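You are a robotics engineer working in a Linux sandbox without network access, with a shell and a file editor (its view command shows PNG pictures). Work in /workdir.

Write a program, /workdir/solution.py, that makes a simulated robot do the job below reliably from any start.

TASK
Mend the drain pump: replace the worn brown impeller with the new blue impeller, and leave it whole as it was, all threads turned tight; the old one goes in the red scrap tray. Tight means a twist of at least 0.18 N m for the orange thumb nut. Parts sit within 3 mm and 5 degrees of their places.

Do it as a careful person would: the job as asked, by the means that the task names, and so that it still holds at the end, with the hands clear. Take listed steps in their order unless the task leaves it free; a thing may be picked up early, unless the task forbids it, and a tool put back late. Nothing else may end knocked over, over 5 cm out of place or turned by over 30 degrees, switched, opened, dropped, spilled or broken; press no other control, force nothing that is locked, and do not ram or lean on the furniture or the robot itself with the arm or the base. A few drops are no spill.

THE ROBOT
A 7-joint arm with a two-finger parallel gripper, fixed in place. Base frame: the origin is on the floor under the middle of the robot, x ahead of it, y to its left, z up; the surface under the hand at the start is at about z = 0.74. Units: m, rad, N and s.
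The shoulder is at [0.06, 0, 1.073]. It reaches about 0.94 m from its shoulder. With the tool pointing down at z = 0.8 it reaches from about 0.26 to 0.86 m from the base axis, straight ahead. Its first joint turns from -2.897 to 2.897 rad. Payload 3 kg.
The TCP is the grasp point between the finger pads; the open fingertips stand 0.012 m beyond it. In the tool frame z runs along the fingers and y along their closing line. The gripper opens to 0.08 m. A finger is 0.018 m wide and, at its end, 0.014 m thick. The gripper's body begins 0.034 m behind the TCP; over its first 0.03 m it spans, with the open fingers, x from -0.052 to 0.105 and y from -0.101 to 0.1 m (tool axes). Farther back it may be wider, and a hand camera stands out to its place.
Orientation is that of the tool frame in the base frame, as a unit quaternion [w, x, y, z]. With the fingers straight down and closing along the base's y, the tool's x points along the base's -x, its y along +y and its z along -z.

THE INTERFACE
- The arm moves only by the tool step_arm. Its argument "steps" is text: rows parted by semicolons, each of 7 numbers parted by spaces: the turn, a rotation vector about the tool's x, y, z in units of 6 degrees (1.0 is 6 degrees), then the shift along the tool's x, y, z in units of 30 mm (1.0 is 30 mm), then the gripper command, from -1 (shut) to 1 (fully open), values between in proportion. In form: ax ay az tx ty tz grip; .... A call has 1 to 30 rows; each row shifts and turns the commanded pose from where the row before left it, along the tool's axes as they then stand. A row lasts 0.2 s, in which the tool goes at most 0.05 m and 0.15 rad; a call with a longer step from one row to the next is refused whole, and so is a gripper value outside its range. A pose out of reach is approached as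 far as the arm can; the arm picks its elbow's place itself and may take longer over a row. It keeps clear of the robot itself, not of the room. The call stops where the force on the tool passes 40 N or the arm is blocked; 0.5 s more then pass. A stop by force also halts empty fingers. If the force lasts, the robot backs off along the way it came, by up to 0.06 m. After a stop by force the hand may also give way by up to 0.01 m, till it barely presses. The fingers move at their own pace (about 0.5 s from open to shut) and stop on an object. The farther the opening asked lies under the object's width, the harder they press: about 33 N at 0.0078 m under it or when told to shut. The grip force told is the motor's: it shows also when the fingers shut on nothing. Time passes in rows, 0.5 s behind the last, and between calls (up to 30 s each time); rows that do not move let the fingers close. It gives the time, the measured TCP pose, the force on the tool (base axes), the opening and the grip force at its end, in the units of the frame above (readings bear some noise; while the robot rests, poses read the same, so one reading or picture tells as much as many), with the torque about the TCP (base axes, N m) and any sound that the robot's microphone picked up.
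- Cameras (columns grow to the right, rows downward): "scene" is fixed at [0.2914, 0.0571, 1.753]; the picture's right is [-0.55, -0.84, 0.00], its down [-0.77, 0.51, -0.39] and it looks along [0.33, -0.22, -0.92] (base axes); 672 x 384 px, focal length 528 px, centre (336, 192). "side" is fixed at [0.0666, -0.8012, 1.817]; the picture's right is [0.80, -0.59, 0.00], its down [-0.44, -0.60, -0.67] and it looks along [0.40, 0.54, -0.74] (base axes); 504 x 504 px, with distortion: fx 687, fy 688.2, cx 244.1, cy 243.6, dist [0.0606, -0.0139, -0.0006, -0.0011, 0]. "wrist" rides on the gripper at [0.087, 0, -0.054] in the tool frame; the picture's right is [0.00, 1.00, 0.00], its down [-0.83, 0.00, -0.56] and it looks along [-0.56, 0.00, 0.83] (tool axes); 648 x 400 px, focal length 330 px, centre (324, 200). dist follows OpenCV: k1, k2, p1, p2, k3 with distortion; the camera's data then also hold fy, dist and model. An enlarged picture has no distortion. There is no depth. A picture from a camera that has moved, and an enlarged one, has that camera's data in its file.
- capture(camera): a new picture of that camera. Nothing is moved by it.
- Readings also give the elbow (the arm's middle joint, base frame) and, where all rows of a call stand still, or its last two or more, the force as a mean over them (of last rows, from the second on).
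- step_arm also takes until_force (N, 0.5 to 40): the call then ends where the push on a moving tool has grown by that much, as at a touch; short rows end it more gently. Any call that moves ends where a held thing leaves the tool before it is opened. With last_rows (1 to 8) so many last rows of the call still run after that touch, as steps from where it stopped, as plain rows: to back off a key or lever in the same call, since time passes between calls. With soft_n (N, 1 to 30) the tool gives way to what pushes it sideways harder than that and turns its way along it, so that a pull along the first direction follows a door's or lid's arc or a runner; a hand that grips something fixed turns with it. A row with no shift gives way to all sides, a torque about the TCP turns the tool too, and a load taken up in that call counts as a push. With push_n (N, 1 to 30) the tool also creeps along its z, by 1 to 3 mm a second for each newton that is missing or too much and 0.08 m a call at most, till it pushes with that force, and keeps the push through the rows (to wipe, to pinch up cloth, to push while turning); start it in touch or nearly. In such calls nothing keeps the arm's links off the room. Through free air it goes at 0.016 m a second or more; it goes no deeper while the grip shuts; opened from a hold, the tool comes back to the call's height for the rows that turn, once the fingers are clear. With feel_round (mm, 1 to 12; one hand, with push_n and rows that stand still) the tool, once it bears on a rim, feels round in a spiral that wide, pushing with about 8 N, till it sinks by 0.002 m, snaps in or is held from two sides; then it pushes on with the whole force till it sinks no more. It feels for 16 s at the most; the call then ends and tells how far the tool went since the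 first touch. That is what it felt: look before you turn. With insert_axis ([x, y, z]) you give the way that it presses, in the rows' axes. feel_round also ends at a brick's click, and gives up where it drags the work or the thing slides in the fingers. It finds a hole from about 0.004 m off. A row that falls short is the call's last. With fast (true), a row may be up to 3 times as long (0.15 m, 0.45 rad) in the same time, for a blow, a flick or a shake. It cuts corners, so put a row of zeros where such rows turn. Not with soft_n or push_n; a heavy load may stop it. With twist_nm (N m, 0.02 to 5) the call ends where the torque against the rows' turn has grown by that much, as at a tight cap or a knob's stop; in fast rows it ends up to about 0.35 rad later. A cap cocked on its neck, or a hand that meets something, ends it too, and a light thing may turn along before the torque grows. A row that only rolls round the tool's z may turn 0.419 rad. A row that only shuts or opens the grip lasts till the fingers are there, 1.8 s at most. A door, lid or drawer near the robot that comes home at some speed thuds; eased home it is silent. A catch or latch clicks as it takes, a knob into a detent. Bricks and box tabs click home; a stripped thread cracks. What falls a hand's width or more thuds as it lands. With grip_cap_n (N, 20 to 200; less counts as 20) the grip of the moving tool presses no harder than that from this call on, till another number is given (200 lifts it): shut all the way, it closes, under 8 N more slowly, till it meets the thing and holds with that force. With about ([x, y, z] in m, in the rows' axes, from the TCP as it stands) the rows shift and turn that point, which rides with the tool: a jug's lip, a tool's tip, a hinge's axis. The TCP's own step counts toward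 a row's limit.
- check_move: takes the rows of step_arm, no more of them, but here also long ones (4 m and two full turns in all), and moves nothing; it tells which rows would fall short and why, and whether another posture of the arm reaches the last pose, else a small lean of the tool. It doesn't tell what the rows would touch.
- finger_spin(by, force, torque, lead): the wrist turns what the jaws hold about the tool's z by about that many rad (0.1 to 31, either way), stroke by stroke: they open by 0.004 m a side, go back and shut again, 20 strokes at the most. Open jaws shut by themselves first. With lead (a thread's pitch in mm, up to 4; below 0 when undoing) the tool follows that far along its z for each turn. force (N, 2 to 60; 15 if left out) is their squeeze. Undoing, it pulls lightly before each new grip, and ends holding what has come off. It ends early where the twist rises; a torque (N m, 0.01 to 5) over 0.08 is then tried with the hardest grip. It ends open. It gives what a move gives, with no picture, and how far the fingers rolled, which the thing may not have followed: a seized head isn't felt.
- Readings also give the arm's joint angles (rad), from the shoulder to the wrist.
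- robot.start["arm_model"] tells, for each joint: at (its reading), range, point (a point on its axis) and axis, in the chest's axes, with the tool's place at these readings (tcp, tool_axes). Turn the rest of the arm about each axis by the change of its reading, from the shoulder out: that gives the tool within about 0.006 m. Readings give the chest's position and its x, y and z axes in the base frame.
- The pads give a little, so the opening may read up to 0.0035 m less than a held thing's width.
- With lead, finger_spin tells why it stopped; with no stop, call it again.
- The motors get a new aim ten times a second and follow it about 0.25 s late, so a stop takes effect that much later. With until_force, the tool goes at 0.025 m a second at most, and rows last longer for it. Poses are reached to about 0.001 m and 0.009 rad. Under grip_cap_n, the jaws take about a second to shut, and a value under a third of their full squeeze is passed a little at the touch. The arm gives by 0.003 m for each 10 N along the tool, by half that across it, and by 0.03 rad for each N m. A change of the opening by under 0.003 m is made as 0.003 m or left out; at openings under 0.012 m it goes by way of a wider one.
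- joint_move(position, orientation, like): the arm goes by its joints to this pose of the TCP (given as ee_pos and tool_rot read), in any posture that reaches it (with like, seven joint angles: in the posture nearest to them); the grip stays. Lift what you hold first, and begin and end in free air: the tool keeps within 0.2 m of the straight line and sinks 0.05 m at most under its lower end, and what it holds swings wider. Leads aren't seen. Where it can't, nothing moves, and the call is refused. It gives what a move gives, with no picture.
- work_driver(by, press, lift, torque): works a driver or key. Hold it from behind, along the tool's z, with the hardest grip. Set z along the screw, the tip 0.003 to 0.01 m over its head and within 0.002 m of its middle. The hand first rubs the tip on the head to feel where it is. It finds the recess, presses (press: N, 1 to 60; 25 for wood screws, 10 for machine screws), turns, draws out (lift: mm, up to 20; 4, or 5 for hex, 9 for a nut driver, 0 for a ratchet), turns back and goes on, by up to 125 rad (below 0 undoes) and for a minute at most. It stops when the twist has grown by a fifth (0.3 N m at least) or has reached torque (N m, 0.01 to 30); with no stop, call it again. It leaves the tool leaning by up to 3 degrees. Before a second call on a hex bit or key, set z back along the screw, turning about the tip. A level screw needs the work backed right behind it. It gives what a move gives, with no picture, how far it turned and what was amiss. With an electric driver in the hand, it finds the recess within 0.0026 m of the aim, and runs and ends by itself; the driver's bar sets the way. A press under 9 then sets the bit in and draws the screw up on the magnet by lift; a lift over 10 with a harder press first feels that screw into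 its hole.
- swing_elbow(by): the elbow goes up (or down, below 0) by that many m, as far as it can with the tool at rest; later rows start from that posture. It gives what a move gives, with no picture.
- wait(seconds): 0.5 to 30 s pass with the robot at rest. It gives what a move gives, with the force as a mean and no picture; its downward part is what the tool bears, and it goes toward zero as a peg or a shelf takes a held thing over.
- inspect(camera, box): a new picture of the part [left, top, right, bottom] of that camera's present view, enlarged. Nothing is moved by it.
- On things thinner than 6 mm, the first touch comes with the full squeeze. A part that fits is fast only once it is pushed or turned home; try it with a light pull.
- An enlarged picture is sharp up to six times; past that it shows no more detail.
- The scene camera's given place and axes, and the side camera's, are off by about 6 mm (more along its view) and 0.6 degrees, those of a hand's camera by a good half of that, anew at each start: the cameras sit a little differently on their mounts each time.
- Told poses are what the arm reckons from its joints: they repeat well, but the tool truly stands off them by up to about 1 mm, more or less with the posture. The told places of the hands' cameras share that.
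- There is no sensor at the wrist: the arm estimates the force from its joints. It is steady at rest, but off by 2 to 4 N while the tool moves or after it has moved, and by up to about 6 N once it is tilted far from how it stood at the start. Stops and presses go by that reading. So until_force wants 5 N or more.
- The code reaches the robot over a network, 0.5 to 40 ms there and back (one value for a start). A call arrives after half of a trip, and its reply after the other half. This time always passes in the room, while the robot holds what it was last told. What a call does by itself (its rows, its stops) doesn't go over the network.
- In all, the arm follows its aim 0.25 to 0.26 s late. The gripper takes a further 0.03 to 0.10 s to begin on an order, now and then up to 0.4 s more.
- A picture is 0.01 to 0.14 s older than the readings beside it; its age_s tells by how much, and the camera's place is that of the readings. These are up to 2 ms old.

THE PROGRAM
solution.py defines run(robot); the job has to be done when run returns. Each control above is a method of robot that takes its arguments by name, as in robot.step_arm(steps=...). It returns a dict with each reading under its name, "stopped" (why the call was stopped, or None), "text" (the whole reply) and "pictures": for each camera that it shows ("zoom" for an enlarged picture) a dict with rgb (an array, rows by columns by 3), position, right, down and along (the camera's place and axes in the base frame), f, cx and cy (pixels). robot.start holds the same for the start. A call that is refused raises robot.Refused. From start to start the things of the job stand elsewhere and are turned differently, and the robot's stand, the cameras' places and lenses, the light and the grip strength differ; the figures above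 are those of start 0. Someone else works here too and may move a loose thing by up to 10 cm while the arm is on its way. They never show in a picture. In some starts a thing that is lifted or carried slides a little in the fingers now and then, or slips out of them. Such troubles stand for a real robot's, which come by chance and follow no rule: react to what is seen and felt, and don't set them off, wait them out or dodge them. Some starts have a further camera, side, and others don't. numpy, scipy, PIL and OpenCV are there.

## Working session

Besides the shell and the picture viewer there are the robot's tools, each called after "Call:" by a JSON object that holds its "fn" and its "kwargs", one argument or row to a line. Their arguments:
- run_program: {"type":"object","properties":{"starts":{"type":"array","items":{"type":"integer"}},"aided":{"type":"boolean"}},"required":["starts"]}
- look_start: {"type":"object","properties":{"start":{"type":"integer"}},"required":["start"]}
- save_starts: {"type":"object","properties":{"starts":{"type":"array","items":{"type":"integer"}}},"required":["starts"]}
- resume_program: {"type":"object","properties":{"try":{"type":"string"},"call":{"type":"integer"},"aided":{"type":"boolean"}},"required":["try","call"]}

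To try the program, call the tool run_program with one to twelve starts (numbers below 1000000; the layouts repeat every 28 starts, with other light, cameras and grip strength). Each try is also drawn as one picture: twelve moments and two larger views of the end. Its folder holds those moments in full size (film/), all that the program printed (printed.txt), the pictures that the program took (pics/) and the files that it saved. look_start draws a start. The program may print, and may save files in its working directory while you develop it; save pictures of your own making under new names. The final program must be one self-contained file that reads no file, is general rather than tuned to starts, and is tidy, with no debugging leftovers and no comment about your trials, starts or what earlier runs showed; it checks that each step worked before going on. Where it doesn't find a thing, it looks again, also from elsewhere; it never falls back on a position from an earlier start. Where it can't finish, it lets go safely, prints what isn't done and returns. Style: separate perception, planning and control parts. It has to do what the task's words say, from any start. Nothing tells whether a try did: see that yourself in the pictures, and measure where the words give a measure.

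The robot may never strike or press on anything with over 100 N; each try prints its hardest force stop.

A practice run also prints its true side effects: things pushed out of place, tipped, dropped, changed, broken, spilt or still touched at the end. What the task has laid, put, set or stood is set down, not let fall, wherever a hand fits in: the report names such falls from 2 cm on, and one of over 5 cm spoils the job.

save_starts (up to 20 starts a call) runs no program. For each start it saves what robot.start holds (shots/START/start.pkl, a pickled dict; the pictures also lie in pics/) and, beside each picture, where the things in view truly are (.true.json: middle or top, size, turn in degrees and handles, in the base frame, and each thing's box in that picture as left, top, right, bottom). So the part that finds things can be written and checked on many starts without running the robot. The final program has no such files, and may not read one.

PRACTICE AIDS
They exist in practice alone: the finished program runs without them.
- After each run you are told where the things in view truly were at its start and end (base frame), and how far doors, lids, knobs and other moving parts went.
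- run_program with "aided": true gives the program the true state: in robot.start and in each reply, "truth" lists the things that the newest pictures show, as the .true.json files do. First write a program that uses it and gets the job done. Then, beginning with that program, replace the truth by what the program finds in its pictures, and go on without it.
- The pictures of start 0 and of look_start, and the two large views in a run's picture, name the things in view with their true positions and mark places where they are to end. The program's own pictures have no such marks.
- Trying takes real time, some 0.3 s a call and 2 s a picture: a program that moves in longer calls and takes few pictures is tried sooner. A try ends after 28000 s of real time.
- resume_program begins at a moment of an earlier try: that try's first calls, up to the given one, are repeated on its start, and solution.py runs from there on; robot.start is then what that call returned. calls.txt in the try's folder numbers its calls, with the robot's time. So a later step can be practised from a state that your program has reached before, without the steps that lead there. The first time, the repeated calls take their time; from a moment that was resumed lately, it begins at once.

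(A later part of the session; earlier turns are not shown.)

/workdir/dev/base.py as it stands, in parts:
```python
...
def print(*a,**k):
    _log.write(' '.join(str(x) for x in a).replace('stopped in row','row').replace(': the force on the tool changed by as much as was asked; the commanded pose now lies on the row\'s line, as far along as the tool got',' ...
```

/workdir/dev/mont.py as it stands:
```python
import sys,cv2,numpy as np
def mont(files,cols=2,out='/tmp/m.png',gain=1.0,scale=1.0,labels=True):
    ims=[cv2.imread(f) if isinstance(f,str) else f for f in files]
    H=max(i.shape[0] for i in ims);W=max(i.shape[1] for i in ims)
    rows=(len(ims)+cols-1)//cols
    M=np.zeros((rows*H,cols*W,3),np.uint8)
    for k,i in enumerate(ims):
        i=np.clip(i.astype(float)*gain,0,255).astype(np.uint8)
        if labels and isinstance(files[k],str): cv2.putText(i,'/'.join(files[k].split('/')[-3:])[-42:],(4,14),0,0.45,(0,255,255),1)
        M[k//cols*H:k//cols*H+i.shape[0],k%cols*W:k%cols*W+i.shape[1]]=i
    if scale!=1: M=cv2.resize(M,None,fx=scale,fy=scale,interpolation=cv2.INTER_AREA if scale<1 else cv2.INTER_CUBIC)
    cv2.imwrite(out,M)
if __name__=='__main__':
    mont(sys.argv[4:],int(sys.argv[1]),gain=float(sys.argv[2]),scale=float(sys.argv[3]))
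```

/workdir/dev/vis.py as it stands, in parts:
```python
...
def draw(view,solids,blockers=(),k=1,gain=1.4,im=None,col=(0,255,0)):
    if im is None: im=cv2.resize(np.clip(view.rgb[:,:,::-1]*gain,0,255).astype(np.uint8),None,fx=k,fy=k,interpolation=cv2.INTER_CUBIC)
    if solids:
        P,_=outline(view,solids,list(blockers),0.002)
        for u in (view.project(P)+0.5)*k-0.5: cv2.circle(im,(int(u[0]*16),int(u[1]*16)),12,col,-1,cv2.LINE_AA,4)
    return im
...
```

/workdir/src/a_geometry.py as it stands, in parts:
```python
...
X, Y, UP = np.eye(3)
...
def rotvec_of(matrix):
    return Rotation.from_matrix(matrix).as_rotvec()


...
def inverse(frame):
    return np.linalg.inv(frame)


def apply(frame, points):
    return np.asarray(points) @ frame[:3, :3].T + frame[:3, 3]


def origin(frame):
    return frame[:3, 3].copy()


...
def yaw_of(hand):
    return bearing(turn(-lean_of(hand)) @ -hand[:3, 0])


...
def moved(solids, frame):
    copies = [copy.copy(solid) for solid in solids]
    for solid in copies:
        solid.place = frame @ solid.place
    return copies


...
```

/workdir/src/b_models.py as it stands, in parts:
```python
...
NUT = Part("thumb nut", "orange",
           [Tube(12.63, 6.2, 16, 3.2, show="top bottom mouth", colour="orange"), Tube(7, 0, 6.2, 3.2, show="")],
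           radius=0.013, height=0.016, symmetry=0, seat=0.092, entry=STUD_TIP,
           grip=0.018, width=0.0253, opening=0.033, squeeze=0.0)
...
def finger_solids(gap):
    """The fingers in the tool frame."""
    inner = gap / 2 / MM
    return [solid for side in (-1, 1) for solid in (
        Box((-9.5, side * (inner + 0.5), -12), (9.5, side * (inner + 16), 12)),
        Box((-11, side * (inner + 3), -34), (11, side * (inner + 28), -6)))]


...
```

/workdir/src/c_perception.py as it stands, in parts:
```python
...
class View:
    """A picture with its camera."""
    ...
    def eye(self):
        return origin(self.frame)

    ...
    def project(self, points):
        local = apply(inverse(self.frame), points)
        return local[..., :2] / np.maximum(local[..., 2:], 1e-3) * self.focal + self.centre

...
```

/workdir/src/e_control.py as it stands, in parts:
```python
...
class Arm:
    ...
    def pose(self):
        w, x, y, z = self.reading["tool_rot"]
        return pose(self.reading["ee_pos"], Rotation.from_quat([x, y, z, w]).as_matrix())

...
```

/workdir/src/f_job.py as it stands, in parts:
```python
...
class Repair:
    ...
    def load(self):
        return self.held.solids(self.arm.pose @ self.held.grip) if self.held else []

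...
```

```bash
cd /workdir/runs && sed -n '/ c100 /,/ c122 /p' 012_start18/log.txt | cut -c1-180 | head -40; head -c 1500 012_start18/calls.txt; ls 012_start18 | grep -v '^v'
```

```text
 178.3 c100    look 100 f438
 178.3 c100     track 31 [640.7 -34.2 740.0 y-82.2 t0.0] e0.87 c0.86 0.2s
 178.3 c100    PUMP [640.7 -34.0 740.0 y-82.1 t0.0] [([0.639, -0.033, 0.79], -82.0, 0)]
 178.3 c100     on_seat thumb nut [608.7 7.0 831.1 y-82.1 t0.2] e0.96 c0.94 0.1s
 178.3 c100    SEAT thumb nut -0.99
 179.4 c101     arm 1  [0.6069, 0.0083, 0.9156] F [-1.2, 1.0, 0.7] Mz 0.19 gap 0.0334 0.1 q7 1.703 
 180.3 c102     arm 2  [0.6088, 0.0072, 0.8759] F [-1.7, -0.1, 1.8] Mz 0.19 gap 0.0334 0.1 q7 1.775 
 181.0 c103     arm 1  [0.6089, 0.0072, 0.878] F [-0.7, -0.2, 0.8] Mz 0.15 gap 0.0334 0.2 q7 1.772 
 183.1 c104     arm 8 {'until_force': 8} [0.6091, 0.0072, 0.8491] F [-1.5, 0.0, 1.6] Mz 0.1 gap 0.0334 0.0 q7 1.813 
 183.8 c105     arm 1  [0.6081, 0.0069, 0.8492] F [-1.8, 0.2, 1.9] Mz 0.08 gap 0.0334 0.0 q7 1.812 
 184.6 c106     arm 1  [0.609, 0.0068, 0.8494] F [-1.7, 0.8, 1.7] Mz 0.07 gap 0.0334 0.1 q7 1.812 
 185.3 c107     arm 1  [0.6089, 0.0069, 0.8493] F [-1.7, 0.8, 2.3] Mz 0.06 gap 0.0334 0.1 q7 1.81 
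 186.0 c108     arm 1  [0.6087, 0.0069, 0.8494] F [-1.0, 1.0, 1.2] Mz 0.08 gap 0.0334 0.0 q7 1.805 
 186.7 c109     arm 1  [0.609, 0.0069, 0.8481] F [-0.9, 0.3, 0.8] Mz 0.12 gap 0.0334 0.1 q7 1.813 
 186.7 c110    look 110 f330
 187.5 c111     arm 1  [0.608, 0.0069, 0.8493] F [-0.2, 0.7, 1.7] Mz 0.19 gap 0.0334 0.1 q7 1.808 
 188.2 c112     arm 1  [0.609, 0.0057, 0.8492] F [-1.1, 0.4, 1.0] Mz 0.2 gap 0.0334 0.0 q7 1.824 
 188.9 c113     arm 1  [0.6079, 0.0067, 0.8492] F [-0.8, 0.0, 0.6] Mz 0.16 gap 0.0334 0.1 q7 1.824 
 189.6 c114     arm 1  [0.6089, 0.0068, 0.8491] F [-1.2, 0.4, 1.0] Mz 0.2 gap 0.0334 0.0 q7 1.824 
 190.3 c115     arm 1  [0.6091, 0.0058, 0.849] F [-0.6, 0.1, 1.0] Mz 0.23 gap 0.0334 0.0 q7 1.819 
 192.6 c116     arm 6 {'grip_cap_n': 200} [0.6089, 0.006, 0.8489] F [-1.1, -0.2, 1.0] Mz 0.22 gap 0.0235 41.3 q7 1.492 
 195.3 c117     arm 11  [0.6063, 0.0075, 0.8498] F [-8.2, 2.0, 2.9] Mz 0.07 gap 0.0234 40.6 q7 -2.662 
 199.5 c118     arm 16 {'grip_cap_n': 200} [0.6109, 0.0038, 0.8496] F [-0.2, 2.5, -2.1] Mz 0.24 gap 0.0234 40.9 q7 1.18 STOP stopped in row 15: the force on the tool passed its lim
 199.5 c118 !! SETBACK in unscrew the fingers did not close on the nut [([0.504, -0.16, 0.748], -64.0, 0), ([0.604, 0.01, 0.84], 110.0, 0), ([0.617, -0.08, 0.84], -82.0, 0)]
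 199.5 c118 > back_off 
 200.8 c119     arm 1  [0.6111, 0.0035, 0.8497] F [-0.2, 0.3, 1.0] Mz 0.27 gap 0.0316 0.1 q7 1.185 
 201.9 c120     arm 3  [0.6107, 0.0028, 0.916] F [-0.6, 0.0, -0.9] Mz 0.17 gap 0.0316 0.0 q7 1.059 
 201.9 c120 > park thumb nut
 201.9 c120 > unscrew thumb nut
 201.9 c120 > reach_fitted thumb nut
 203.7 c121     arm 6  [0.6092, 0.007, 0.9149] F [-0.6, 0.8, 0.9] Mz 0.16 gap 0.0316 0.1 q7 1.723 
 204.4 c122     arm 1  [0.6089, 0.0072, 0.9144] F [-0.4, 0.6, 0.4] Mz 0.18 gap 0.0316 0.0 q7 1.714 
1 0.0 s capture
2 3.1 s step_arm
3 5.0 s step_arm
4 5.7 s step_arm
5 5.7 s capture
6 17.4 s capture
7 19.9 s step_arm
8 21.5 s step_arm
9 22.2 s step_arm
10 22.2 s inspect
11 22.9 s step_arm
12 25.4 s step_arm
13 26.1 s step_arm
14 26.1 s inspect
15 27.5 s step_arm
16 28.2 s step_arm
17 28.2 s inspect
18 29.3 s step_arm
19 31.4 s step_arm
20 32.1 s step_arm
21 32.1 s inspect
22 34.9 s step_arm
23 35.8 s step_arm
24 36.5 s step_arm
25 36.5 s inspect
26 39.7 s step_arm
27 41.0 s step_arm
28 41.7 s step_arm
29 41.7 s capture
30 41.8 s inspect
31 44.8 s step_arm
32 45.5 s step_arm
33 45.6 s capture
34 48.3 s step_arm
35 49.0 s step_arm
36 49.0 s capture
37 51.8 s step_arm
38 52.5 s step_arm
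39 52.5 s capture
40 53.9 s step_arm
41 55.5 s step_arm
42 56.2 s step_arm
43 56.2 s inspect
44 57.5 s step_arm
45 58.5 s step_arm
46 59.2 s step_arm
47 61.3 s step_arm
48 62.0 s step_arm
49 62.7 s step_arm
50 63.4 s step_arm
51 64.1 s step_arm
52 64.8 s step_arm
53 64.8 s capture
54 65.6 s step_arm
55 66.3 s step_arm
56 67.0 s step_arm
57 67.7 s step_arm
58 68.5 s step_arm
59 70.6 s step_arm
60 73.3 s step_arm
61 78.2 s step_arm
62 80.9 s step_arm
63 85.8 s step_arm
64 88.5 s step_arm
65 93.1 s step_arm
66 95.8 s step_arm
67 100.5 s step_arm
68 103.2 s step_arm
69 108.1 s step_arm
70 110.8 s step_arm
71 115.6 s step_arm
72 118.3 s step_arm
73 123.2 s step_arm
74 125.9 s step_arm
75 130.9 s step_arm
76 133.7 s step_arm
77 138.0 s step_arm
78 140.7 s step_arm
79 145.0 s step_arm
80 147.7 s stepbench.png
calls.txt
film
film.png
log.txt
pics
printed.txt
solution.py
```

```bash
cd /workdir/runs && sed -n '/ c53 /,/ c99 /p' 012_start18/log.txt | grep ' arm ' | cut -c1-150 | awk '{$1="";print}' | head -50; python3 -c "
import pickle;s=pickle.load(open('/workdir/shots/0/start.pkl','rb'));print(s.keys());print(s['arm_model'])"
```

```text
 c54 arm 1 [0.6919, -0.027, 0.8486] F [-0.7, 0.0, -0.5] Mz 0.12 gap 0.0332 0.1 q7 1.639
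 c55 arm 1 [0.6908, -0.0273, 0.8489] F [0.2, 0.2, -0.1] Mz 0.13 gap 0.033 0.2 q7 1.646
 c56 arm 1 [0.692, -0.0272, 0.8479] F [-0.5, 0.9, 0.5] Mz 0.21 gap 0.0331 0.1 q7 1.648
 c57 arm 1 [0.6911, -0.0272, 0.8492] F [0.2, 1.0, -0.6] Mz 0.27 gap 0.033 0.0 q7 1.637
 c58 arm 1 [0.6911, -0.0262, 0.8484] F [0.6, 0.1, 0.0] Mz 0.25 gap 0.0331 0.1 q7 1.648
 c59 arm 6 {'grip_cap_n': 200} [0.6913, -0.0267, 0.8485] F [-1.9, 0.9, 1.9] Mz 0.16 gap 0.025 41.2 q7 1.475
 c60 arm 11 [0.6889, -0.0253, 0.8496] F [-9.0, 3.2, 2.9] Mz 0.23 gap 0.0248 40.5 q7 -2.649
 c61 arm 16 {'grip_cap_n': 200} [0.6918, -0.0264, 0.8493] F [0.4, 0.2, 0.1] Mz 0.28 gap 0.025 41.4 q7 1.122
 c62 arm 11 [0.6893, -0.026, 0.8501] F [-7.1, 2.2, 4.8] Mz 0.15 gap 0.025 41.0 q7 -3.005
 c63 arm 16 {'grip_cap_n': 200} [0.6922, -0.0265, 0.8502] F [-0.9, -0.1, 1.8] Mz 0.22 gap 0.0247 41.1 q7 1.112
 c64 arm 11 [0.691, -0.0255, 0.8508] F [-0.9, 2.9, 2.9] Mz 0.03 gap 0.0234 41.1 q7 -3.039
 c65 arm 16 {'grip_cap_n': 200} [0.6918, -0.0259, 0.8505] F [1.8, 0.8, 0.2] Mz 0.21 gap 0.0244 40.9 q7 1.107
 c66 arm 11 [0.6901, -0.026, 0.8513] F [-5.6, 2.2, 3.2] Mz 0.16 gap 0.0242 40.9 q7 -3.032
 c67 arm 16 {'grip_cap_n': 200} [0.6922, -0.0263, 0.8518] F [1.6, 1.3, 0.7] Mz 0.03 gap 0.025 41.0 q7 1.117
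 c68 arm 11 [0.69, -0.026, 0.8526] F [-4.3, 0.4, 4.0] Mz 0.21 gap 0.025 41.1 q7 -3.037
 c69 arm 16 {'grip_cap_n': 200} [0.6919, -0.0261, 0.8526] F [2.1, 0.7, 0.2] Mz 0.21 gap 0.0246 40.9 q7 1.117
 c70 arm 11 [0.6904, -0.0259, 0.8535] F [-4.7, 1.9, 3.2] Mz 0.21 gap 0.0244 41.2 q7 -3.042
 c71 arm 16 {'grip_cap_n': 200} [0.692, -0.0261, 0.8528] F [-0.1, 2.1, 1.6] Mz 0.28 gap 0.0234 41.3 q7 1.119
 c72 arm 11 [0.6903, -0.0263, 0.8534] F [-4.8, 1.9, 3.7] Mz 0.25 gap 0.0234 41.2 q7 -3.032
 c73 arm 16 {'grip_cap_n': 200} [0.6915, -0.0261, 0.8538] F [-0.9, -0.1, -0.3] Mz 0.18 gap 0.0246 41.2 q7 1.117
 c74 arm 11 [0.6906, -0.0261, 0.8544] F [-4.4, 2.7, 2.3] Mz 0.05 gap 0.0246 41.1 q7 -3.037
 c75 arm 16 {'grip_cap_n': 200} [0.6916, -0.0259, 0.8544] F [1.5, 0.4, -0.2] Mz 0.18 gap 0.025 40.9 q7 1.119
 c76 arm 11 [0.691, -0.0264, 0.8547] F [-1.9, 0.5, 2.9] Mz 0.15 gap 0.025 40.6 q7 -3.03
 c77 arm 16 {'grip_cap_n': 200} [0.6915, -0.0261, 0.8547] F [-0.3, -0.5, 0.1] Mz 0.06 gap 0.0242 40.4 q7 1.11
 c78 arm 11 [0.6911, -0.0263, 0.8551] F [-1.2, 1.3, 0.3] Mz 0.17 gap 0.0242 41.4 q7 -3.033
 c79 arm 16 {'grip_cap_n': 200} [0.6916, -0.0265, 0.856] F [-0.4, 0.7, 0.5] Mz 0.21 gap 0.0246 41.2 q7 1.107
 c80 arm 11 [0.691, -0.0264, 0.856] F [-1.2, 1.3, -0.6] Mz 0.12 gap 0.0246 41.2 q7 -3.033
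 c81 arm 16 {'grip_cap_n': 200} [0.6914, -0.0263, 0.856] F [-0.3, 0.6, 1.2] Mz 0.28 gap 0.0234 41.1 q7 1.112
 c82 arm 11 [0.6905, -0.0265, 0.856] F [-4.5, 1.7, 3.7] Mz 0.06 gap 0.0234 41.5 q7 -3.037
 c83 arm 1 {'grip_cap_n': 200} [0.6905, -0.0265, 0.856] F [-4.6, 1.0, 3.5] Mz 0.07 gap 0.0234 41.6 q7 -3.037
 c84 arm 5 {'until_force': 7} [0.6917, -0.0263, 0.8634] F [-1.4, -0.1, -0.1] Mz 0.11 gap 0.0234 41.1 q7 -3.037
 c85 arm 3 [0.6903, -0.0265, 0.8837] F [-2.0, 0.5, -1.1] Mz 0.19 gap 0.0234 40.7 q7 -3.061
 c86 arm 2 [0.6904, -0.0269, 0.9158] F [-0.6, 0.0, 0.0] Mz 0.24 gap 0.0234 40.5 q7 -3.081
 c88 arm 26 [0.5047, -0.1601, 0.9158] F [-0.7, 0.8, -0.2] Mz 0.26 gap 0.0234 40.6 q7 -0.33
 c89 arm 1 [0.5046, -0.1589, 0.9147] F [-0.7, -0.1, 0.1] Mz 0.3 gap 0.0234 41.2 q7 -0.335
 c91 arm 5 [0.5056, -0.1586, 0.7883] F [0.0, -0.1, 1.6] Mz 0.16 gap 0.0234 40.5 q7 0.117
 c92 arm 14 {'until_force': 5} [0.5059, -0.16, 0.7679] F [-0.7, 0.8, 1.6] Mz 0.14 gap 0.0234 41.3 q7 0.157
 c93 arm 1 [0.5063, -0.1601, 0.7672] F [-1.5, 1.8, 1.6] Mz 0.26 gap 0.0334 0.1 q7 0.15
 c94 arm 3 [0.5056, -0.1604, 0.7976] F [-1.9, -0.4, -1.0] Mz 0.15 gap 0.0334 0.1 q7 0.091
 c95 arm 2 [0.5057, -0.1603, 0.8475] F [-1.0, -0.1, -0.7] Mz 0.22 gap 0.0334 0.1 q7 -0.052
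 c97 arm 3 [0.5057, -0.1597, 0.915] F [-1.5, 0.5, 0.5] Mz 0.12 gap 0.0334 0.1 q7 -0.316
 c98 arm 11 [0.6091, 0.0074, 0.9146] F [-2.2, 0.9, 0.2] Mz 0.24 gap 0.0334 0.1 q7 1.719
 c99 arm 1 [0.6067, 0.0083, 0.9154] F [-1.3, 1.1, 0.7] Mz 0.2 gap 0.0334 0.1 q7 1.705
dict_keys(['stopped', 'text', 't', 'ee_pos', 'tool_rot', 'ft_force', 'moment', 'finger_gap', 'grip_force', 'joint angles', 'elbow', 'chest position', 'chest axes', 'pictures', 'arm_model'])
{'at': [-0.26023, -0.6997, -0.0651, 2.66704, -0.04677, 1.17059, -0.29287], 'range': [[-2.86234, 2.86234], [-1.72788, 1.72788], [-2.86234, 2.86234], [0.10472, 3.03687], [-2.86234, 2.86234], [-0.57596, 3.12414], [-3.64774, 2.07694]], 'point': [[0.06, 0.0, 0.0], [0.06, 0.0, 0.0], [-0.1367, 0.0524, 0.2417], [-0.0772, 0.031, 0.2948], [0.2913, -0.0839, 0.2223], [0.2913, -0.0839, 0.2223], [0.3759, -0.1095, 0.1155]], 'axis': [[0.0, 0.0, 1.0], [0.2574, 0.9663, 0.0], [-0.6224, 0.1657, 0.765], [0.3049, 0.9515, 0.0419], [0.883, -0.2659, -0.3867], [0.2879, 0.9577, -0.0012], [0.0027, -0.002, -1.0]], 'slides': [False, False, False, False, False, False, False], 'tcp': [0.3762, -0.1097, 0.0155], 'tool_axes': [[-1.0, -0.0009, -0.0027], [-0.0009, 1.0, -0.002], [0.0027, -0.002, -1.0]]}
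```

```bash
cd /workdir/runs && for s in 0 2 18 23; do echo "== $s"; grep -B1 'LOAD' 012_start$s/log.txt | grep -v '^--' | paste - - | sed -E 's/ +/ /g; s/in_fingers [0-9]+ \[[^]]*\]//; s/ [0-9.]+s\s+[0-9.]+ c[0-9]+ LOAD//' | cut -c1-130 | head -24; done
```

```text
== 0
 149.5 c84  e0.85 c0.88 thumb nut [-0.61 0.13 1.99] tilt [-1.8 -0.1] 
 155.5 c87  e0.78 c0.83 thumb nut [-4.81 -0.47 3.66] tilt [ 1.4 -0.4] 
 273.2 c139  e0.91 c0.88 thumb nut [-0.11 0.42 1.06] tilt [-1.5 -0.1] 
 277.9 c142  e0.71 c0.96 thumb nut [-4.39 -0.21 4.2 ] tilt [ 1.7 -0.5] 
 392.5 c193  e0.78 c0.84 thumb nut [-3.73 0.32 3.47] tilt [-0.7 0.2] 
 399.3 c196  e0.82 c0.72 thumb nut [-2.94 -0.18 2.2 ] tilt [ 1.3 -0.1] 
 428.4 c226  e0.99 c0.88 cover [-0.48 0.41 0.22] tilt [ 0.2 -0. ] [([0.584, -0.112, 0.908], -122.0, 0)]
 431.1 c229  e0.98 c0.97 cover [-0.26 -0.83 0.51] tilt [ 0.3 -0.1] [([0.413, 0.0, 0.909], -68.0, 0)]
 460.5 c259  e0.94 c0.96 seal ring [ 0.33 0.49 -0.17] tilt [ 0.5 -0. ] [([0.572, -0.104, 0.902], -122.0, 0)]
 465.0 c262  e0.97 c0.96 seal ring [ 1.52 -1.1 -0.35] tilt [ 0.7 -0.5] [([0.682, 0.038, 0.903], 0.0, 0)]
 492.1 c288  e0.96 c0.60 worn impeller [ 0.39 0.8 -0.53] tilt [ 0.4 -0.1] [([0.572, -0.104, 0.898], -120.0, 1)]
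 498.0 c296  e0.96 c0.68 worn impeller [ 0.58 0.77 -0.54] tilt [ 0.4 -0.3] [([0.63, -0.364, 0.898], -134.0, 0)]
 528.6 c325  e0.98 c0.86 new impeller [-0.63 0.04 0.55] tilt [-0.2 0. ] [([0.631, 0.211, 0.897], 22.0, 0)]
 534.8 c328  e0.96 c0.72 new impeller [-3.01 0.51 0.26] tilt [-0.4 0.2] [([0.575, -0.106, 0.897], -179.0, 0)]
 534.8 c329  e0.96 c0.74 new impeller [-3.07 0.57 0.34] tilt [-0.3 0.3] [([0.575, -0.106, 0.896], -179.0, 0)]
 537.6 c332  e0.96 c0.73 new impeller [-2.86 -0.43 0.34] tilt [-0.2 -0. ] [([0.36, -0.135, 0.896], -146.0, 0)]
 566.6 c362  e0.98 c0.74 new impeller [-0.28 -0.34 0.49] tilt [-0. -0.] [([0.359, -0.133, 0.896], -147.0, 0)]
 569.1 c365  e0.98 c0.78 new impeller [-0.22 0.34 0.68] tilt [-0.1 0.1] [([0.572, -0.105, 0.897], -178.0, 0)]
 574.1 c372  e0.97 c0.76 new impeller [-0.19 0.23 0.56] tilt [-0.2 0.1] [([0.572, -0.105, 0.849], -178.0, 1)]
 578.6 c379  e0.99 c0.78 new impeller [0.12 0.47 0.29] tilt [-0.1 0.2] [([0.572, -0.105, 0.84], -178.0, 0)]
 600.3 c399  e0.93 c0.97 seal ring [ 0.88 -0.67 -0.61] tilt [-0.7 0.2] [([0.68, 0.04, 0.902], 0.0, 0)]
 602.8 c402  e0.96 c0.99 seal ring [ 1.07 0. -0.98] tilt [-0.3 0.3] [([0.572, -0.105, 0.902], -44.0, 1)]
 608.1 c409  e0.95 c0.98 seal ring [ 1.37 0.51 -0.89] tilt [-0.5 0.4] [([0.574, -0.106, 0.838], -44.0, 1)]
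 610.5 c413  e0.94 c0.99 seal ring [ 1.67 0.28 -1.11] tilt [-0.8 0.3] [([0.574, -0.106, 0.829], -44.0, 1)]
== 2
 160.2 c84  e0.88 c0.93 thumb nut [-0.2 0.07 0.55] tilt [-2. 0.2] 
 166.2 c87  e0.81 c0.73 thumb nut [-0.3 -0.02 0.1 ] tilt [-0.6 0.2] 
 281.3 c139  e0.97 c0.93 thumb nut [0.02 0.15 0.59] tilt [-1.2 -0.3] 
 288.1 c142  e0.90 c0.68 thumb nut [-0.17 0.14 0.02] tilt [-0.1 -0.2] 
 396.6 c194  e0.89 c0.88 thumb nut [-0.66 0.21 0.32] tilt [-2.3 0.5] 
 402.4 c197  e0.80 c0.83 thumb nut [-0.81 -0.06 -0.28] tilt [-0.8 0.3] 
 432.4 c227  e0.99 c0.93 cover [-0.13 0.76 0.01] tilt [-0.7 0.4] [([0.632, 0.014, 0.908], -108.0, 1)]
 435.0 c230  e0.99 c0.97 cover [-0.55 -0.03 -0.05] tilt [-0.3 0.4] [([0.414, 0.017, 0.909], -67.0, 1)]
 461.6 c257  e0.95 c0.96 seal ring [0.59 0.68 0.53] tilt [-0. 0.2] [([0.62, 0.017, 0.847], -108.0, 0)]
 463.4 c260  e0.94 c0.98 seal ring [0.08 0.66 0.68] tilt [0.1 0.3] [([0.619, 0.017, 0.902], -108.0, 0)]
 465.7 c263  e0.93 c1.00 seal ring [0.12 0.97 0.87] tilt [-0. 0.4] [([0.672, -0.172, 0.902], -123.0, 0)]
 490.6 c287  e0.97 c0.65 worn impeller [-0.37 0.69 -0.11] tilt [-0.2 0.5] [([0.618, 0.017, 0.897], -110.0, 1)]
 498.4 c295  e0.93 c0.75 worn impeller [ 0.55 1.62 -0.03] tilt [-0.2 0.8] [([0.636, -0.367, 0.897], -170.0, 0)]
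 528.7 c320  e0.97 c0.90 new impeller [-0.47 0.3 1.65] tilt [-0.3 0.3] [([0.632, 0.236, 0.896], 93.0, 0)]
 535.6 c323  e0.96 c0.76 new impeller [-2.15 0.86 1.88] tilt [-0.5 0.4] [([0.621, 0.017, 0.895], -128.0, 0)]
 541.0 c330  e0.97 c0.78 new impeller [-2.07 0.69 1.59] tilt [-0.6 0.4] [([0.618, 0.017, 0.849], -128.0, 0)]
 544.9 c336  e0.99 c0.81 new impeller [-1.98 1.11 1.41] tilt [-0.6 0.4] [([0.619, 0.017, 0.839], -128.0, 0)]
 572.8 c364  e0.92 c1.00 seal ring [-1.36 0.79 -0.11] tilt [-0.5 0.2] [([0.673, -0.172, 0.902], -123.0, 0)]
 576.6 c367  e0.96 c0.97 seal ring [-1.57 1.01 0.3 ] tilt [-0.4 0.1] [([0.62, 0.018, 0.902], -108.0, 0)]
 582.1 c374  e0.96 c0.98 seal ring [-1.61 1.08 0.2 ] tilt [-0.2 0.1] [([0.619, 0.017, 0.84], -108.0, 0)]
 586.8 c381  e0.97 c0.98 seal ring [-0.72 1.01 -0.55] tilt [-0.8 0. ] [([0.618, 0.017, 0.83], -108.0, 0)]
 596.5 c392  e0.95 c0.95 seal ring [-1.47 0.75 0.83] tilt [ 0.7 -0. ] [([0.619, 0.016, 0.883], -108.0, 1)]
 597.3 c394  e0.97 c0.96 seal ring [-1.58 0.92 1.14] tilt [ 0.7 -0.1] [([0.619, 0.016, 0.901], -108.0, 1)]
 598.9 c397  e0.97 c0.98 seal ring [-1.61 0.93 0.66] tilt [ 0.7 -0.1] [([0.62, 0.017, 0.901], -107.0, 1)]
== 18
 159.2 c87  e0.71 c0.93 thumb nut [-6.04 0.74 3.55] tilt [-0.2 0.4] 
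 165.7 c90  e0.61 c0.89 thumb nut [-11.24 0.76 13.96] tilt [-23.7 0.4] 
 321.5 c186  e0.71 c0.96 thumb nut [-4.86 0.33 4.19] tilt [ 2. -0.2] 
 328.1 c189  e0.71 c0.92 thumb nut [-9.38 0.48 10.36] tilt [-21.3 -0. ] 
 438.2 c241  e0.87 c0.90 thumb nut [-0.77 0.64 0.21] tilt [-1.6 0.2] 
 444.9 c244  e0.60 c0.83 thumb nut [-8.57 0.67 12.16] tilt [-27.2 0.4] 
 473.5 c274  e1.00 c0.97 cover [-0.01 -0.73 0.28] tilt [-0.4 0.1] [([0.639, -0.029, 0.907], -82.0, 0)]
 476.2 c277  e1.00 c0.97 cover [-0.08 -1.02 0.2 ] tilt [-0.3 0.1] [([0.391, -0.007, 0.908], -67.0, 0)]
 502.4 c302  e0.94 c0.95 seal ring [ 1.17 -0.88 0.09] tilt [ 0.2 -0.1] [([0.625, -0.032, 0.847], -82.0, 0)]
 504.1 c305  e0.92 c0.97 seal ring [ 1. -0.98 0.05] tilt [ 0. -0.] [([0.625, -0.032, 0.902], -82.0, 0)]
 508.2 c308  e0.93 c0.96 seal ring [ 2.62 -0.2 0.19] tilt [0. 0.1] [([0.675, -0.209, 0.901], 22.0, 0)]
 535.0 c333  e0.92 c0.78 worn impeller [ 1.04 -1.07 0.14] tilt [-0.1 -0.8] [([0.625, -0.032, 0.897], -80.0, 1)]
 542.8 c341  e0.92 c0.81 worn impeller [1. 0.77 0.55] tilt [-0. 0.] [([0.606, -0.364, 0.895], 170.0, 1)]
 568.9 c366  e0.94 c0.78 new impeller [ 0.02 -0.83 0.24] tilt [-0. -0.2] [([0.638, 0.159, 0.896], 77.0, 0)]
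 571.1 c369  e0.95 c0.78 new impeller [ 0.27 -1.18 0.44] tilt [-0. -0.2] [([0.625, -0.032, 0.897], 87.0, 0)]
 576.2 c376  e0.95 c0.81 new impeller [ 0.4 -0.96 0.29] tilt [-0.2 -0.1] [([0.625, -0.03, 0.848], 87.0, 0)]
 577.9 c379  e0.94 c0.81 new impeller [ 0.89 -1.02 -0.61] tilt [ 0.2 -0.3] [([0.625, -0.031, 0.839], 87.0, 0)]
 633.6 c435  e0.94 c0.96 seal ring [ 1.09 0.58 -1.26] tilt [-0.6 0.5] [([0.578, -0.212, 0.903], 33.0, 0)]
 636.9 c438  e0.89 c0.97 seal ring [ 1.87 -0.52 -1.33] tilt [-0.8 0.4] [([0.625, -0.031, 0.903], 108.0, 0)]
 642.2 c445  e0.93 c0.96 seal ring [ 2.19 -0.89 -1.39] tilt [-1. 0.3] [([0.626, -0.031, 0.837], 108.0, 0)]
 646.9 c452  e0.94 c0.98 seal ring [ 2.69 -1.07 -1.78] tilt [-1.6 0.3] [([0.627, -0.03, 0.828], 108.0, 0)]
 655.2 c461  e0.90 c0.93 seal ring [ 3.43 -0.75 -1.34] tilt [6. 0.2] [([0.627, -0.03, 0.902], 110.0, 7)]
 656.0 c463  e0.91 c0.96 seal ring [ 3.17 -0.79 -1.04] tilt [ 6.9 -0. ] [([0.627, -0.03, 0.901], 110.0, 7)]
 657.6 c466  e0.93 c0.98 seal ring [ 3.17 -0.83 -1.23] tilt [ 7. -0.3] [([0.624, -0.033, 0.902], 109.0, 7)]
== 23
 163.8 c86  e0.85 c0.90 thumb nut [-0.77 0.52 -0.19] tilt [0.6 0.7] 
 170.0 c89  e0.78 c0.63 thumb nut [-2.5 0.07 1.15] tilt [0.2 0.6] 
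 295.8 c154  e0.79 c0.92 thumb nut [-5.98 0.28 3.85] tilt [3.1 0.3] 
 303.1 c157  e0.82 c0.57 thumb nut [-5.33 -0.24 3.49] tilt [ 3.5 -0. ] 
 419.1 c207  e0.88 c0.86 thumb nut [-0.37 0.42 1.45] tilt [-1.6 0.1] 
 423.9 c210  e0.78 c0.60 thumb nut [-4.88 -0.1 4.82] tilt [ 1.6 -0.2] 
 452.5 c239  e0.99 c0.84 cover [ 0.22 -0.85 0.73] tilt [-0.2 -0.4] [([0.591, -0.049, 0.908], -82.0, 0)]
 454.9 c242  e1.00 c0.90 cover [ 0.01 -0.99 0.73] tilt [-0.3 -0.4] [([0.409, -0.037, 0.907], -79.0, 1)]
 482.6 c271  e0.99 c0.97 seal ring [-1.04 -1.04 0.79] tilt [-0.4 -0.5] [([0.578, -0.049, 0.846], -82.0, 0)]
 484.3 c274  e0.99 c0.95 seal ring [-1.45 -1.02 0.83] tilt [-0.5 -0.5] [([0.578, -0.049, 0.901], -82.0, 0)]
 487.2 c277  e0.98 c0.98 seal ring [-1.43 -0.52 1.12] tilt [-0.2 -0.5] [([0.569, -0.244, 0.902], -34.0, 0)]
 517.5 c307  e0.96 c0.77 worn impeller [-0.09 -0.76 -0.38] tilt [-0.3 -0.5] [([0.578, -0.049, 0.898], -84.0, 0)]
 524.8 c315  e0.96 c0.76 worn impeller [-1.47 -0.83 -0.21] tilt [-0.3 -0.6] [([0.562, -0.439, 0.946], -155.0, 1)]
 546.8 c322  e0.97 c0.81 worn impeller [-1.44 -0.91 -0.16] tilt [-0.3 -0.7] [([0.576, -0.435, 0.898], -162.0, 1)]
 552.4 c330  e0.96 c0.82 worn impeller [-1.25 -0.78 -0.01] tilt [-0.3 -0.6] [([0.562, -0.439, 0.95], -153.0, 0)]
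 574.3 c337  e0.96 c0.79 worn impeller [-1.48 -0.64 -0.13] tilt [-0.3 -0.6] [([0.577, -0.433, 0.898], -162.0, 0)]
 580.3 c345  e0.97 c0.82 worn impeller [-1.36 -0.81 0. ] tilt [-0.2 -0.6] [([0.56, -0.438, 0.945], -152.0, 0)]
 606.4 c352  e0.98 c0.78 worn impeller [-1.29 -0.56 -0.03] tilt [-0.4 -0.6] [([0.578, -0.433, 0.898], -164.0, 1)]
 612.5 c360  e0.97 c0.81 worn impeller [-1.55 -0.83 0.12] tilt [-0.3 -0.6] [([0.56, -0.439, 0.946], -153.0, 0)]
 637.1 c368  e0.98 c0.79 worn impeller [-1.77 -0.32 0.19] tilt [-0.4 -0.6] [([0.577, -0.433, 0.898], -163.0, 0)]
 643.1 c376  e0.97 c0.79 worn impeller [-1.54 -0.6 0.14] tilt [-0.3 -0.6] [([0.56, -0.438, 0.952], -151.0, 0)]
 670.4 c384  e0.98 c0.79 worn impeller [-1.66 -0.62 0.12] tilt [-0.3 -0.7] [([0.578, -0.434, 0.897], -164.0, 1)]
 675.9 c392  e0.96 c0.80 worn impeller [-1.37 -0.83 0.2 ] tilt [-0.2 -0.6] [([0.56, -0.44, 0.945], -155.0, 0)]
 701.0 c399  e0.98 c0.78 worn impeller [-1.64 -0.61 0.12] tilt [-0.2 -0.6] [([0.579, -0.435, 0.898], -164.0, 1)]
```

```bash
cd /workdir && cat >> dev/vis.py <<'EOF'

_VC={}
def views_of(run):
    if run not in _VC: _VC[run]={d['n']:d for d in pickle.load(open('/workdir/runs/%s/views.pkl'%run,'rb'))}
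    return _VC[run]
def V(run,n):
    d=views_of(run)[n]; rgb=cv2.imread('/workdir/runs/%s/v%d.jpg'%(run,n))[:,:,::-1]
    T=d['told']; pic=dict(right=T[:3,0],down=T[:3,1],along=T[:3,2],position=T[:3,3],f=d['f'],cx=d['centre'][0]+.5,cy=d['centre'][1]+.5,rgb=rgb)
    v=View(pic,inverse(T)@d['frame'],d['wood']); v.d=d; v.hand=d['hand']; v.gap=d['gap']; v.fingers=moved(finger_solids(d['gap']),d['hand']); v.n=n
    return v
def crop(v,point,half,k,layers=(),gain=1.5):
    im=draw(v,None,k=k,gain=gain)
    for solids,col in layers: draw(v,solids,k=k,im=im,col=col)
    u=(v.project(point)+0.5)*k
    return cv2.getRectSubPix(im,(int(2*half*k),int(2*half*k)),(float(u[0]),float(u[1])))
def sheet(ims,cols,path='/tmp/m.png'):
    h=max(i.shape[0] for i in ims); w=max(i.shape[1] for i in ims); rows=(len(ims)+cols-1)//cols
    out=np.zeros((h*rows,w*cols,3),np.uint8)
    for j,i in enumerate(ims): out[j//cols*h:j//cols*h+i.shape[0],j%cols*w:j%cols*w+i.shape[1]]=i
    cv2.imwrite(path,out)
def label(im,t): cv2.putText(im,str(t),(4,16),0,0.5,(0,255,255),1,cv2.LINE_AA); return im
EOF
cat > /tmp/t1.py <<'EOF'
exec(open('/workdir/dev/vis.py').read())
ims=[]
for run,n in [('012_start0',84),('012_start0',87),('012_start0',193),('012_start18',87),('012_start18',90),('012_start18',244),('012_start23',154),('012_start2',84)]:
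    v=V(run,n); F=[f for nm,w,f in v.d['fits'] if nm=='in_fingers'][0]
    nom=pose(origin(v.hand)-NUT.grip*UP)
    ims.append(label(crop(v,origin(v.hand)-0.008*UP,55,3,[(moved(NUT.solids,F),(0,255,0)),(moved(NUT.solids,nom),(255,255,0))],gain=1.8),run[4:]+' %d'%n))
sheet(ims,4)
EOF
python3 /tmp/t1.py
```

```text
(no output)
```

View /tmp/m.png

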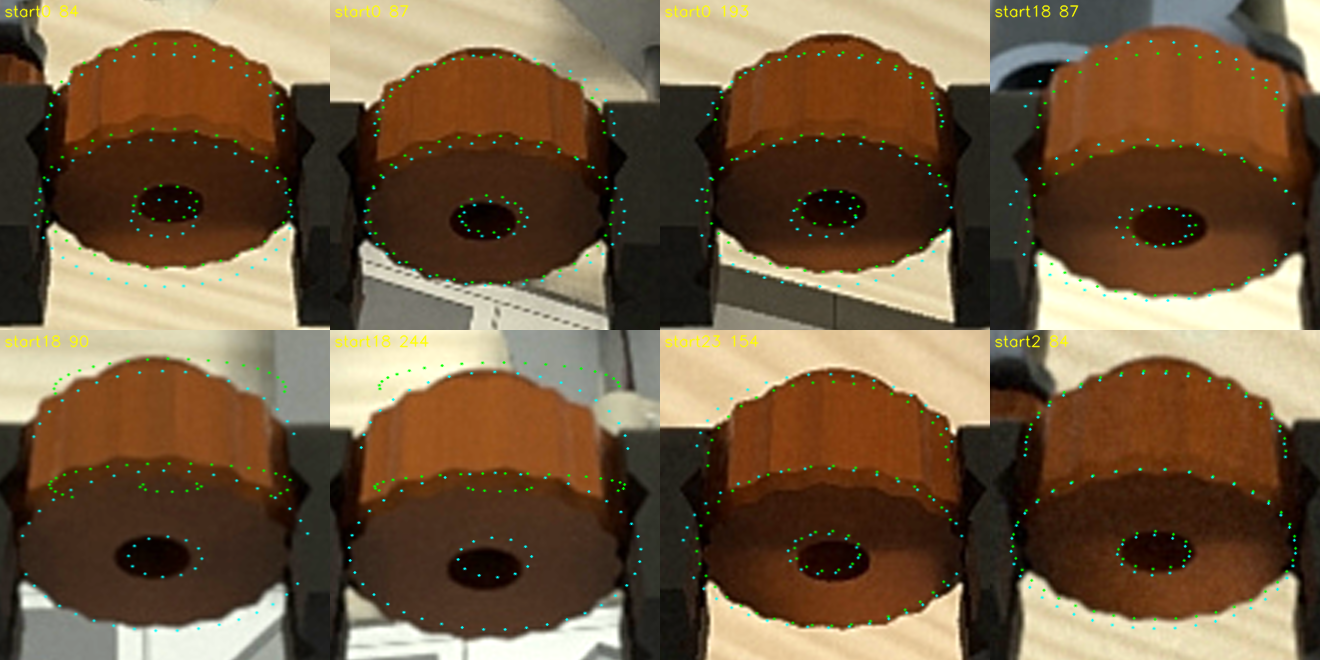

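```bash
cd /workdir && cat > /tmp/t2.py <<'EOF'
exec(open('/workdir/dev/vis.py').read())
for run in ['012_start0','012_start18','012_start2']:
    vs=list(views_of(run).values())
    M=[inverse(d['hand'])@d['told'] for d in vs if d['f']==330 or abs(d['f']-330)<1]
    m0=M[0]
    D=np.array([np.r_[origin(m)*1000,np.degrees(rotvec_of(m[:3,:3]@m0[:3,:3].T))] for m in M])
    print(run,len(D),'mean',D.mean(0),'sd',D.std(0),'ptp',np.ptp(D,axis=0))
    print(D[10:16])
EOF
python3 /tmp/t2.py
```

```text
012_start0 84 mean [ 86.07  -0.17 -54.07  -0.05   0.    -0.05] sd [1.02 0.7  0.14 0.06 0.06 0.05] ptp [3.2  3.2  0.62 0.27 0.27 0.19]
[[ 87.54   0.92 -54.    -0.13  -0.04   0.04]
 [ 86.79  -1.06 -54.05   0.03   0.01  -0.03]
 [ 86.39   1.18 -54.25  -0.18   0.06  -0.08]
 [ 87.69   0.93 -53.91  -0.08   0.01  -0.12]
 [ 85.66  -0.41 -53.99  -0.05  -0.07  -0.09]
 [ 85.4    0.78 -53.86  -0.04  -0.04   0.04]]
012_start18 93 mean [ 86.4   -0.44 -53.99  -0.04  -0.05   0.01] sd [0.74 0.8  0.17 0.05 0.04 0.04] ptp [2.87 2.82 1.08 0.25 0.21 0.2 ]
[[ 85.92   0.41 -53.76  -0.03  -0.12  -0.05]
 [ 85.7    0.81 -54.09  -0.14  -0.04   0.02]
 [ 86.45   1.29 -53.78  -0.01  -0.07   0.04]
 [ 86.24  -0.99 -53.84   0.02  -0.08  -0.05]
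 [ 85.87   0.64 -53.69  -0.06  -0.11   0.02]
 [ 86.88   0.87 -53.96  -0.1   -0.07   0.02]]
012_start2 76 mean [ 86.03   0.16 -53.97   0.14   0.05   0.07] sd [0.7  0.66 0.16 0.08 0.08 0.05] ptp [2.66 2.68 0.78 0.35 0.33 0.29]
[[ 87.29   0.41 -54.01   0.25   0.06   0.04]
 [ 85.55  -0.2  -54.13   0.06   0.08   0.12]
 [ 86.71   1.03 -53.97   0.25   0.14   0.02]
 [ 87.93   0.6  -53.75   0.27  -0.06   0.09]
 [ 85.86  -0.78 -53.87   0.07  -0.06  -0.02]
 [ 85.89   0.63 -54.01   0.14   0.09   0.12]]
```

```bash
cd /workdir && cat > /tmp/t2.py <<'EOF'
exec(open('/workdir/dev/vis.py').read())
for run in ['012_start0','012_start18','012_start2','012_start14','012_start3']:
    vs=list(views_of(run).values())
    # told_cam - hand_pos = R m + b
    A=np.concatenate([np.c_[d['hand'][:3,:3],np.eye(3)] for d in vs]); y=np.concatenate([origin(d['told'])-origin(d['hand']) for d in vs])
    D=np.array([origin(d['told'])-apply(d['hand'],[0.087,0,-0.054]) for d in vs])*1000
    print(run,'base diff mean',D.mean(0),'sd',D.std(0))
    x=np.linalg.lstsq(A,y,rcond=1e-3)[0]; r=(y-A@x).reshape(-1,3)*1000
    print('   ',x*1000,r.std(0))
    if run=='012_start0':
        for d,e in list(zip(vs,D))[:40]: print(d['n'],origin(d['hand'])*1000,'%.0f'%np.degrees(yaw_of(d['hand'])),e,'f%.0f'%d['f'],'gap %.3f'%d['gap'])
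EOF
python3 /tmp/t2.py
```

```text
012_start0 base diff mean [ 1.49 -0.31  0.07] sd [0.3  0.3  0.15]
    [ 86.6   -0.01 -53.06   1.29  -0.33   1.01] [0.16 0.18 0.15]
4 [ 481.7  -89.2 1080.2] -12 [ 1.53 -0.18 -0.02] f330 gap 0.080
5 [ 481.7  -89.2 1080.2] -12 [ 1.43 -0.18  0.08] f330 gap 0.080
9 [ 576.  -103.5  915.4] -86 [ 1.07 -0.77  0.  ] f388 gap 0.080
13 [589.3 -34.5 924.6] -11 [ 1.99 -0.44  0.1 ] f444 gap 0.080
16 [ 562.4 -172.6  924.9] -11 [ 1.89 -0.34 -0.  ] f444 gap 0.080
20 [ 576.  -104.4  984.8] 51 [1.73 0.08 0.31] f541 gap 0.080
24 [ 575.8 -103.7  914.3] 132 [ 1.16 -0.18 -0.06] f386 gap 0.080
28 [ 493.9  -89.  1079.7] 155 [1.18 0.11 0.35] f330 gap 0.080
29 [ 493.9  -89.  1079.7] 155 [1.18 0.11 0.35] f1970 gap 0.080
32 [ 494.6  -88.6 1080.3] 74 [ 1.73 -0.11  0.05] f330 gap 0.080
35 [ 493.3  -88.1 1080.1] -11 [ 1.84 -0.37 -0.12] f330 gap 0.080
38 [ 494.   -88.4 1080.2] -98 [ 1.13 -0.34  0.22] f330 gap 0.080
42 [ 615.3 -133.   915. ] -98 [ 1.54 -0.76  0.09] f398 gap 0.080
52 [ 616.2 -132.8  849.3] -97 [ 1.42 -0.68  0.1 ] f330 gap 0.033
84 [ 615.  -133.   915.3] -157 [ 0.88 -0.44 -0.17] f330 gap 0.025
87 [ 472.5 -254.4  914.5] 23 [ 1.77 -0.36  0.05] f330 gap 0.025
93 [ 466.9 -256.6  839.3] 23 [ 1.26 -0.21 -0.09] f795 gap 0.033
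97 [575.9 -52.6 915.8] -90 [ 1.23 -1.05  0.05] f460 gap 0.033
107 [575.9 -53.3 848.1] -90 [ 1.38 -0.58 -0.18] f330 gap 0.033
139 [574.3 -52.9 915.3] -146 [ 0.96 -0.46 -0.  ] f330 gap 0.025
142 [512.5  65.6 915.1] 78 [ 1.08 -0.01  0.06] f330 gap 0.025
148 [511.2  60.  839. ] 79 [1.42 0.56 0.09] f795 gap 0.033
152 [ 527.1 -129.4  914.7] -99 [ 1.24 -0.64  0.33] f411 gap 0.033
162 [ 528.2 -128.6  848.2] -100 [ 1.06 -0.8   0.24] f330 gap 0.033
193 [ 528.2 -128.8  914.8] -154 [ 1.02 -0.54 -0.09] f330 gap 0.024
196 [ 414.1 -199.1  915. ] -8 [ 1.27 -0.6   0.01] f330 gap 0.024
202 [ 413.8 -197.3  838.5] -8 [ 1.76 -0.44  0.1 ] f790 gap 0.034
206 [ 574.  -104.2  915.3] -33 [ 1.74 -0.5   0.18] f369 gap 0.034
216 [ 574.7 -105.6  853.5] -33 [ 1.76 -0.23 -0.13] f330 gap 0.044
226 [ 574.  -105.2  914.7] -33 [ 1.68 -0.54  0.25] f330 gap 0.028
229 [402.3  -4.8 915.4] 21 [ 1.67 -0.28 -0.23] f330 gap 0.028
235 [400.7  -5.2 846.2] 21 [ 1.64 -0.05  0.05] f377 gap 0.044
239 [ 575.3 -105.4  914.8] -31 [ 1.57 -0.78  0.19] f367 gap 0.044
249 [ 574.3 -105.2  831.2] -32 [ 1.59 -0.53 -0.07] f330 gap 0.070
259 [ 574.6 -105.4  914.2] -31 [ 1.52 -0.38 -0.1 ] f330 gap 0.053
262 [682.7  40.9 915.1] 91 [1.02 0.23 0.16] f330 gap 0.053
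268 [680.8  43.5 839.9] 91 [1.17 0.03 0.16] f571 gap 0.070
272 [ 574.9 -105.9  915.1] -31 [ 1.51 -0.53 -0.04] f367 gap 0.070
282 [ 574.8 -105.   832.1] -32 [ 1.64 -0.57  0.33] f330 gap 0.026
288 [ 574.7 -105.4  915.5] -31 [ 1.82 -0.22 -0.05] f330 gap 0.013
012_start18 base diff mean [ 0.86 -0.92 -0.01] sd [0.33 0.27 0.17]
    [ 86.6   -0.01 -52.68   0.7   -0.94   1.31] [0.17 0.16 0.17]
012_start2 base diff mean [ 1.3   0.2  -0.03] sd [0.3  0.3  0.16]
    [ 86.59   0.02 -54.96   1.09   0.2   -0.99] [0.18 0.16 0.16]
012_start14 base diff mean [1.26 0.08 0.  ] sd [0.32 0.28 0.19]
    [ 86.61  -0.02 -50.47   1.27  -0.08   3.53] [0.15 0.18 0.18]
012_start3 base diff mean [-0.46  0.91 -0.15] sd [0.32 0.32 0.19]
    [ 86.58  -0.01 -54.22  -0.48   0.73  -0.37] [0.2  0.15 0.19]
```

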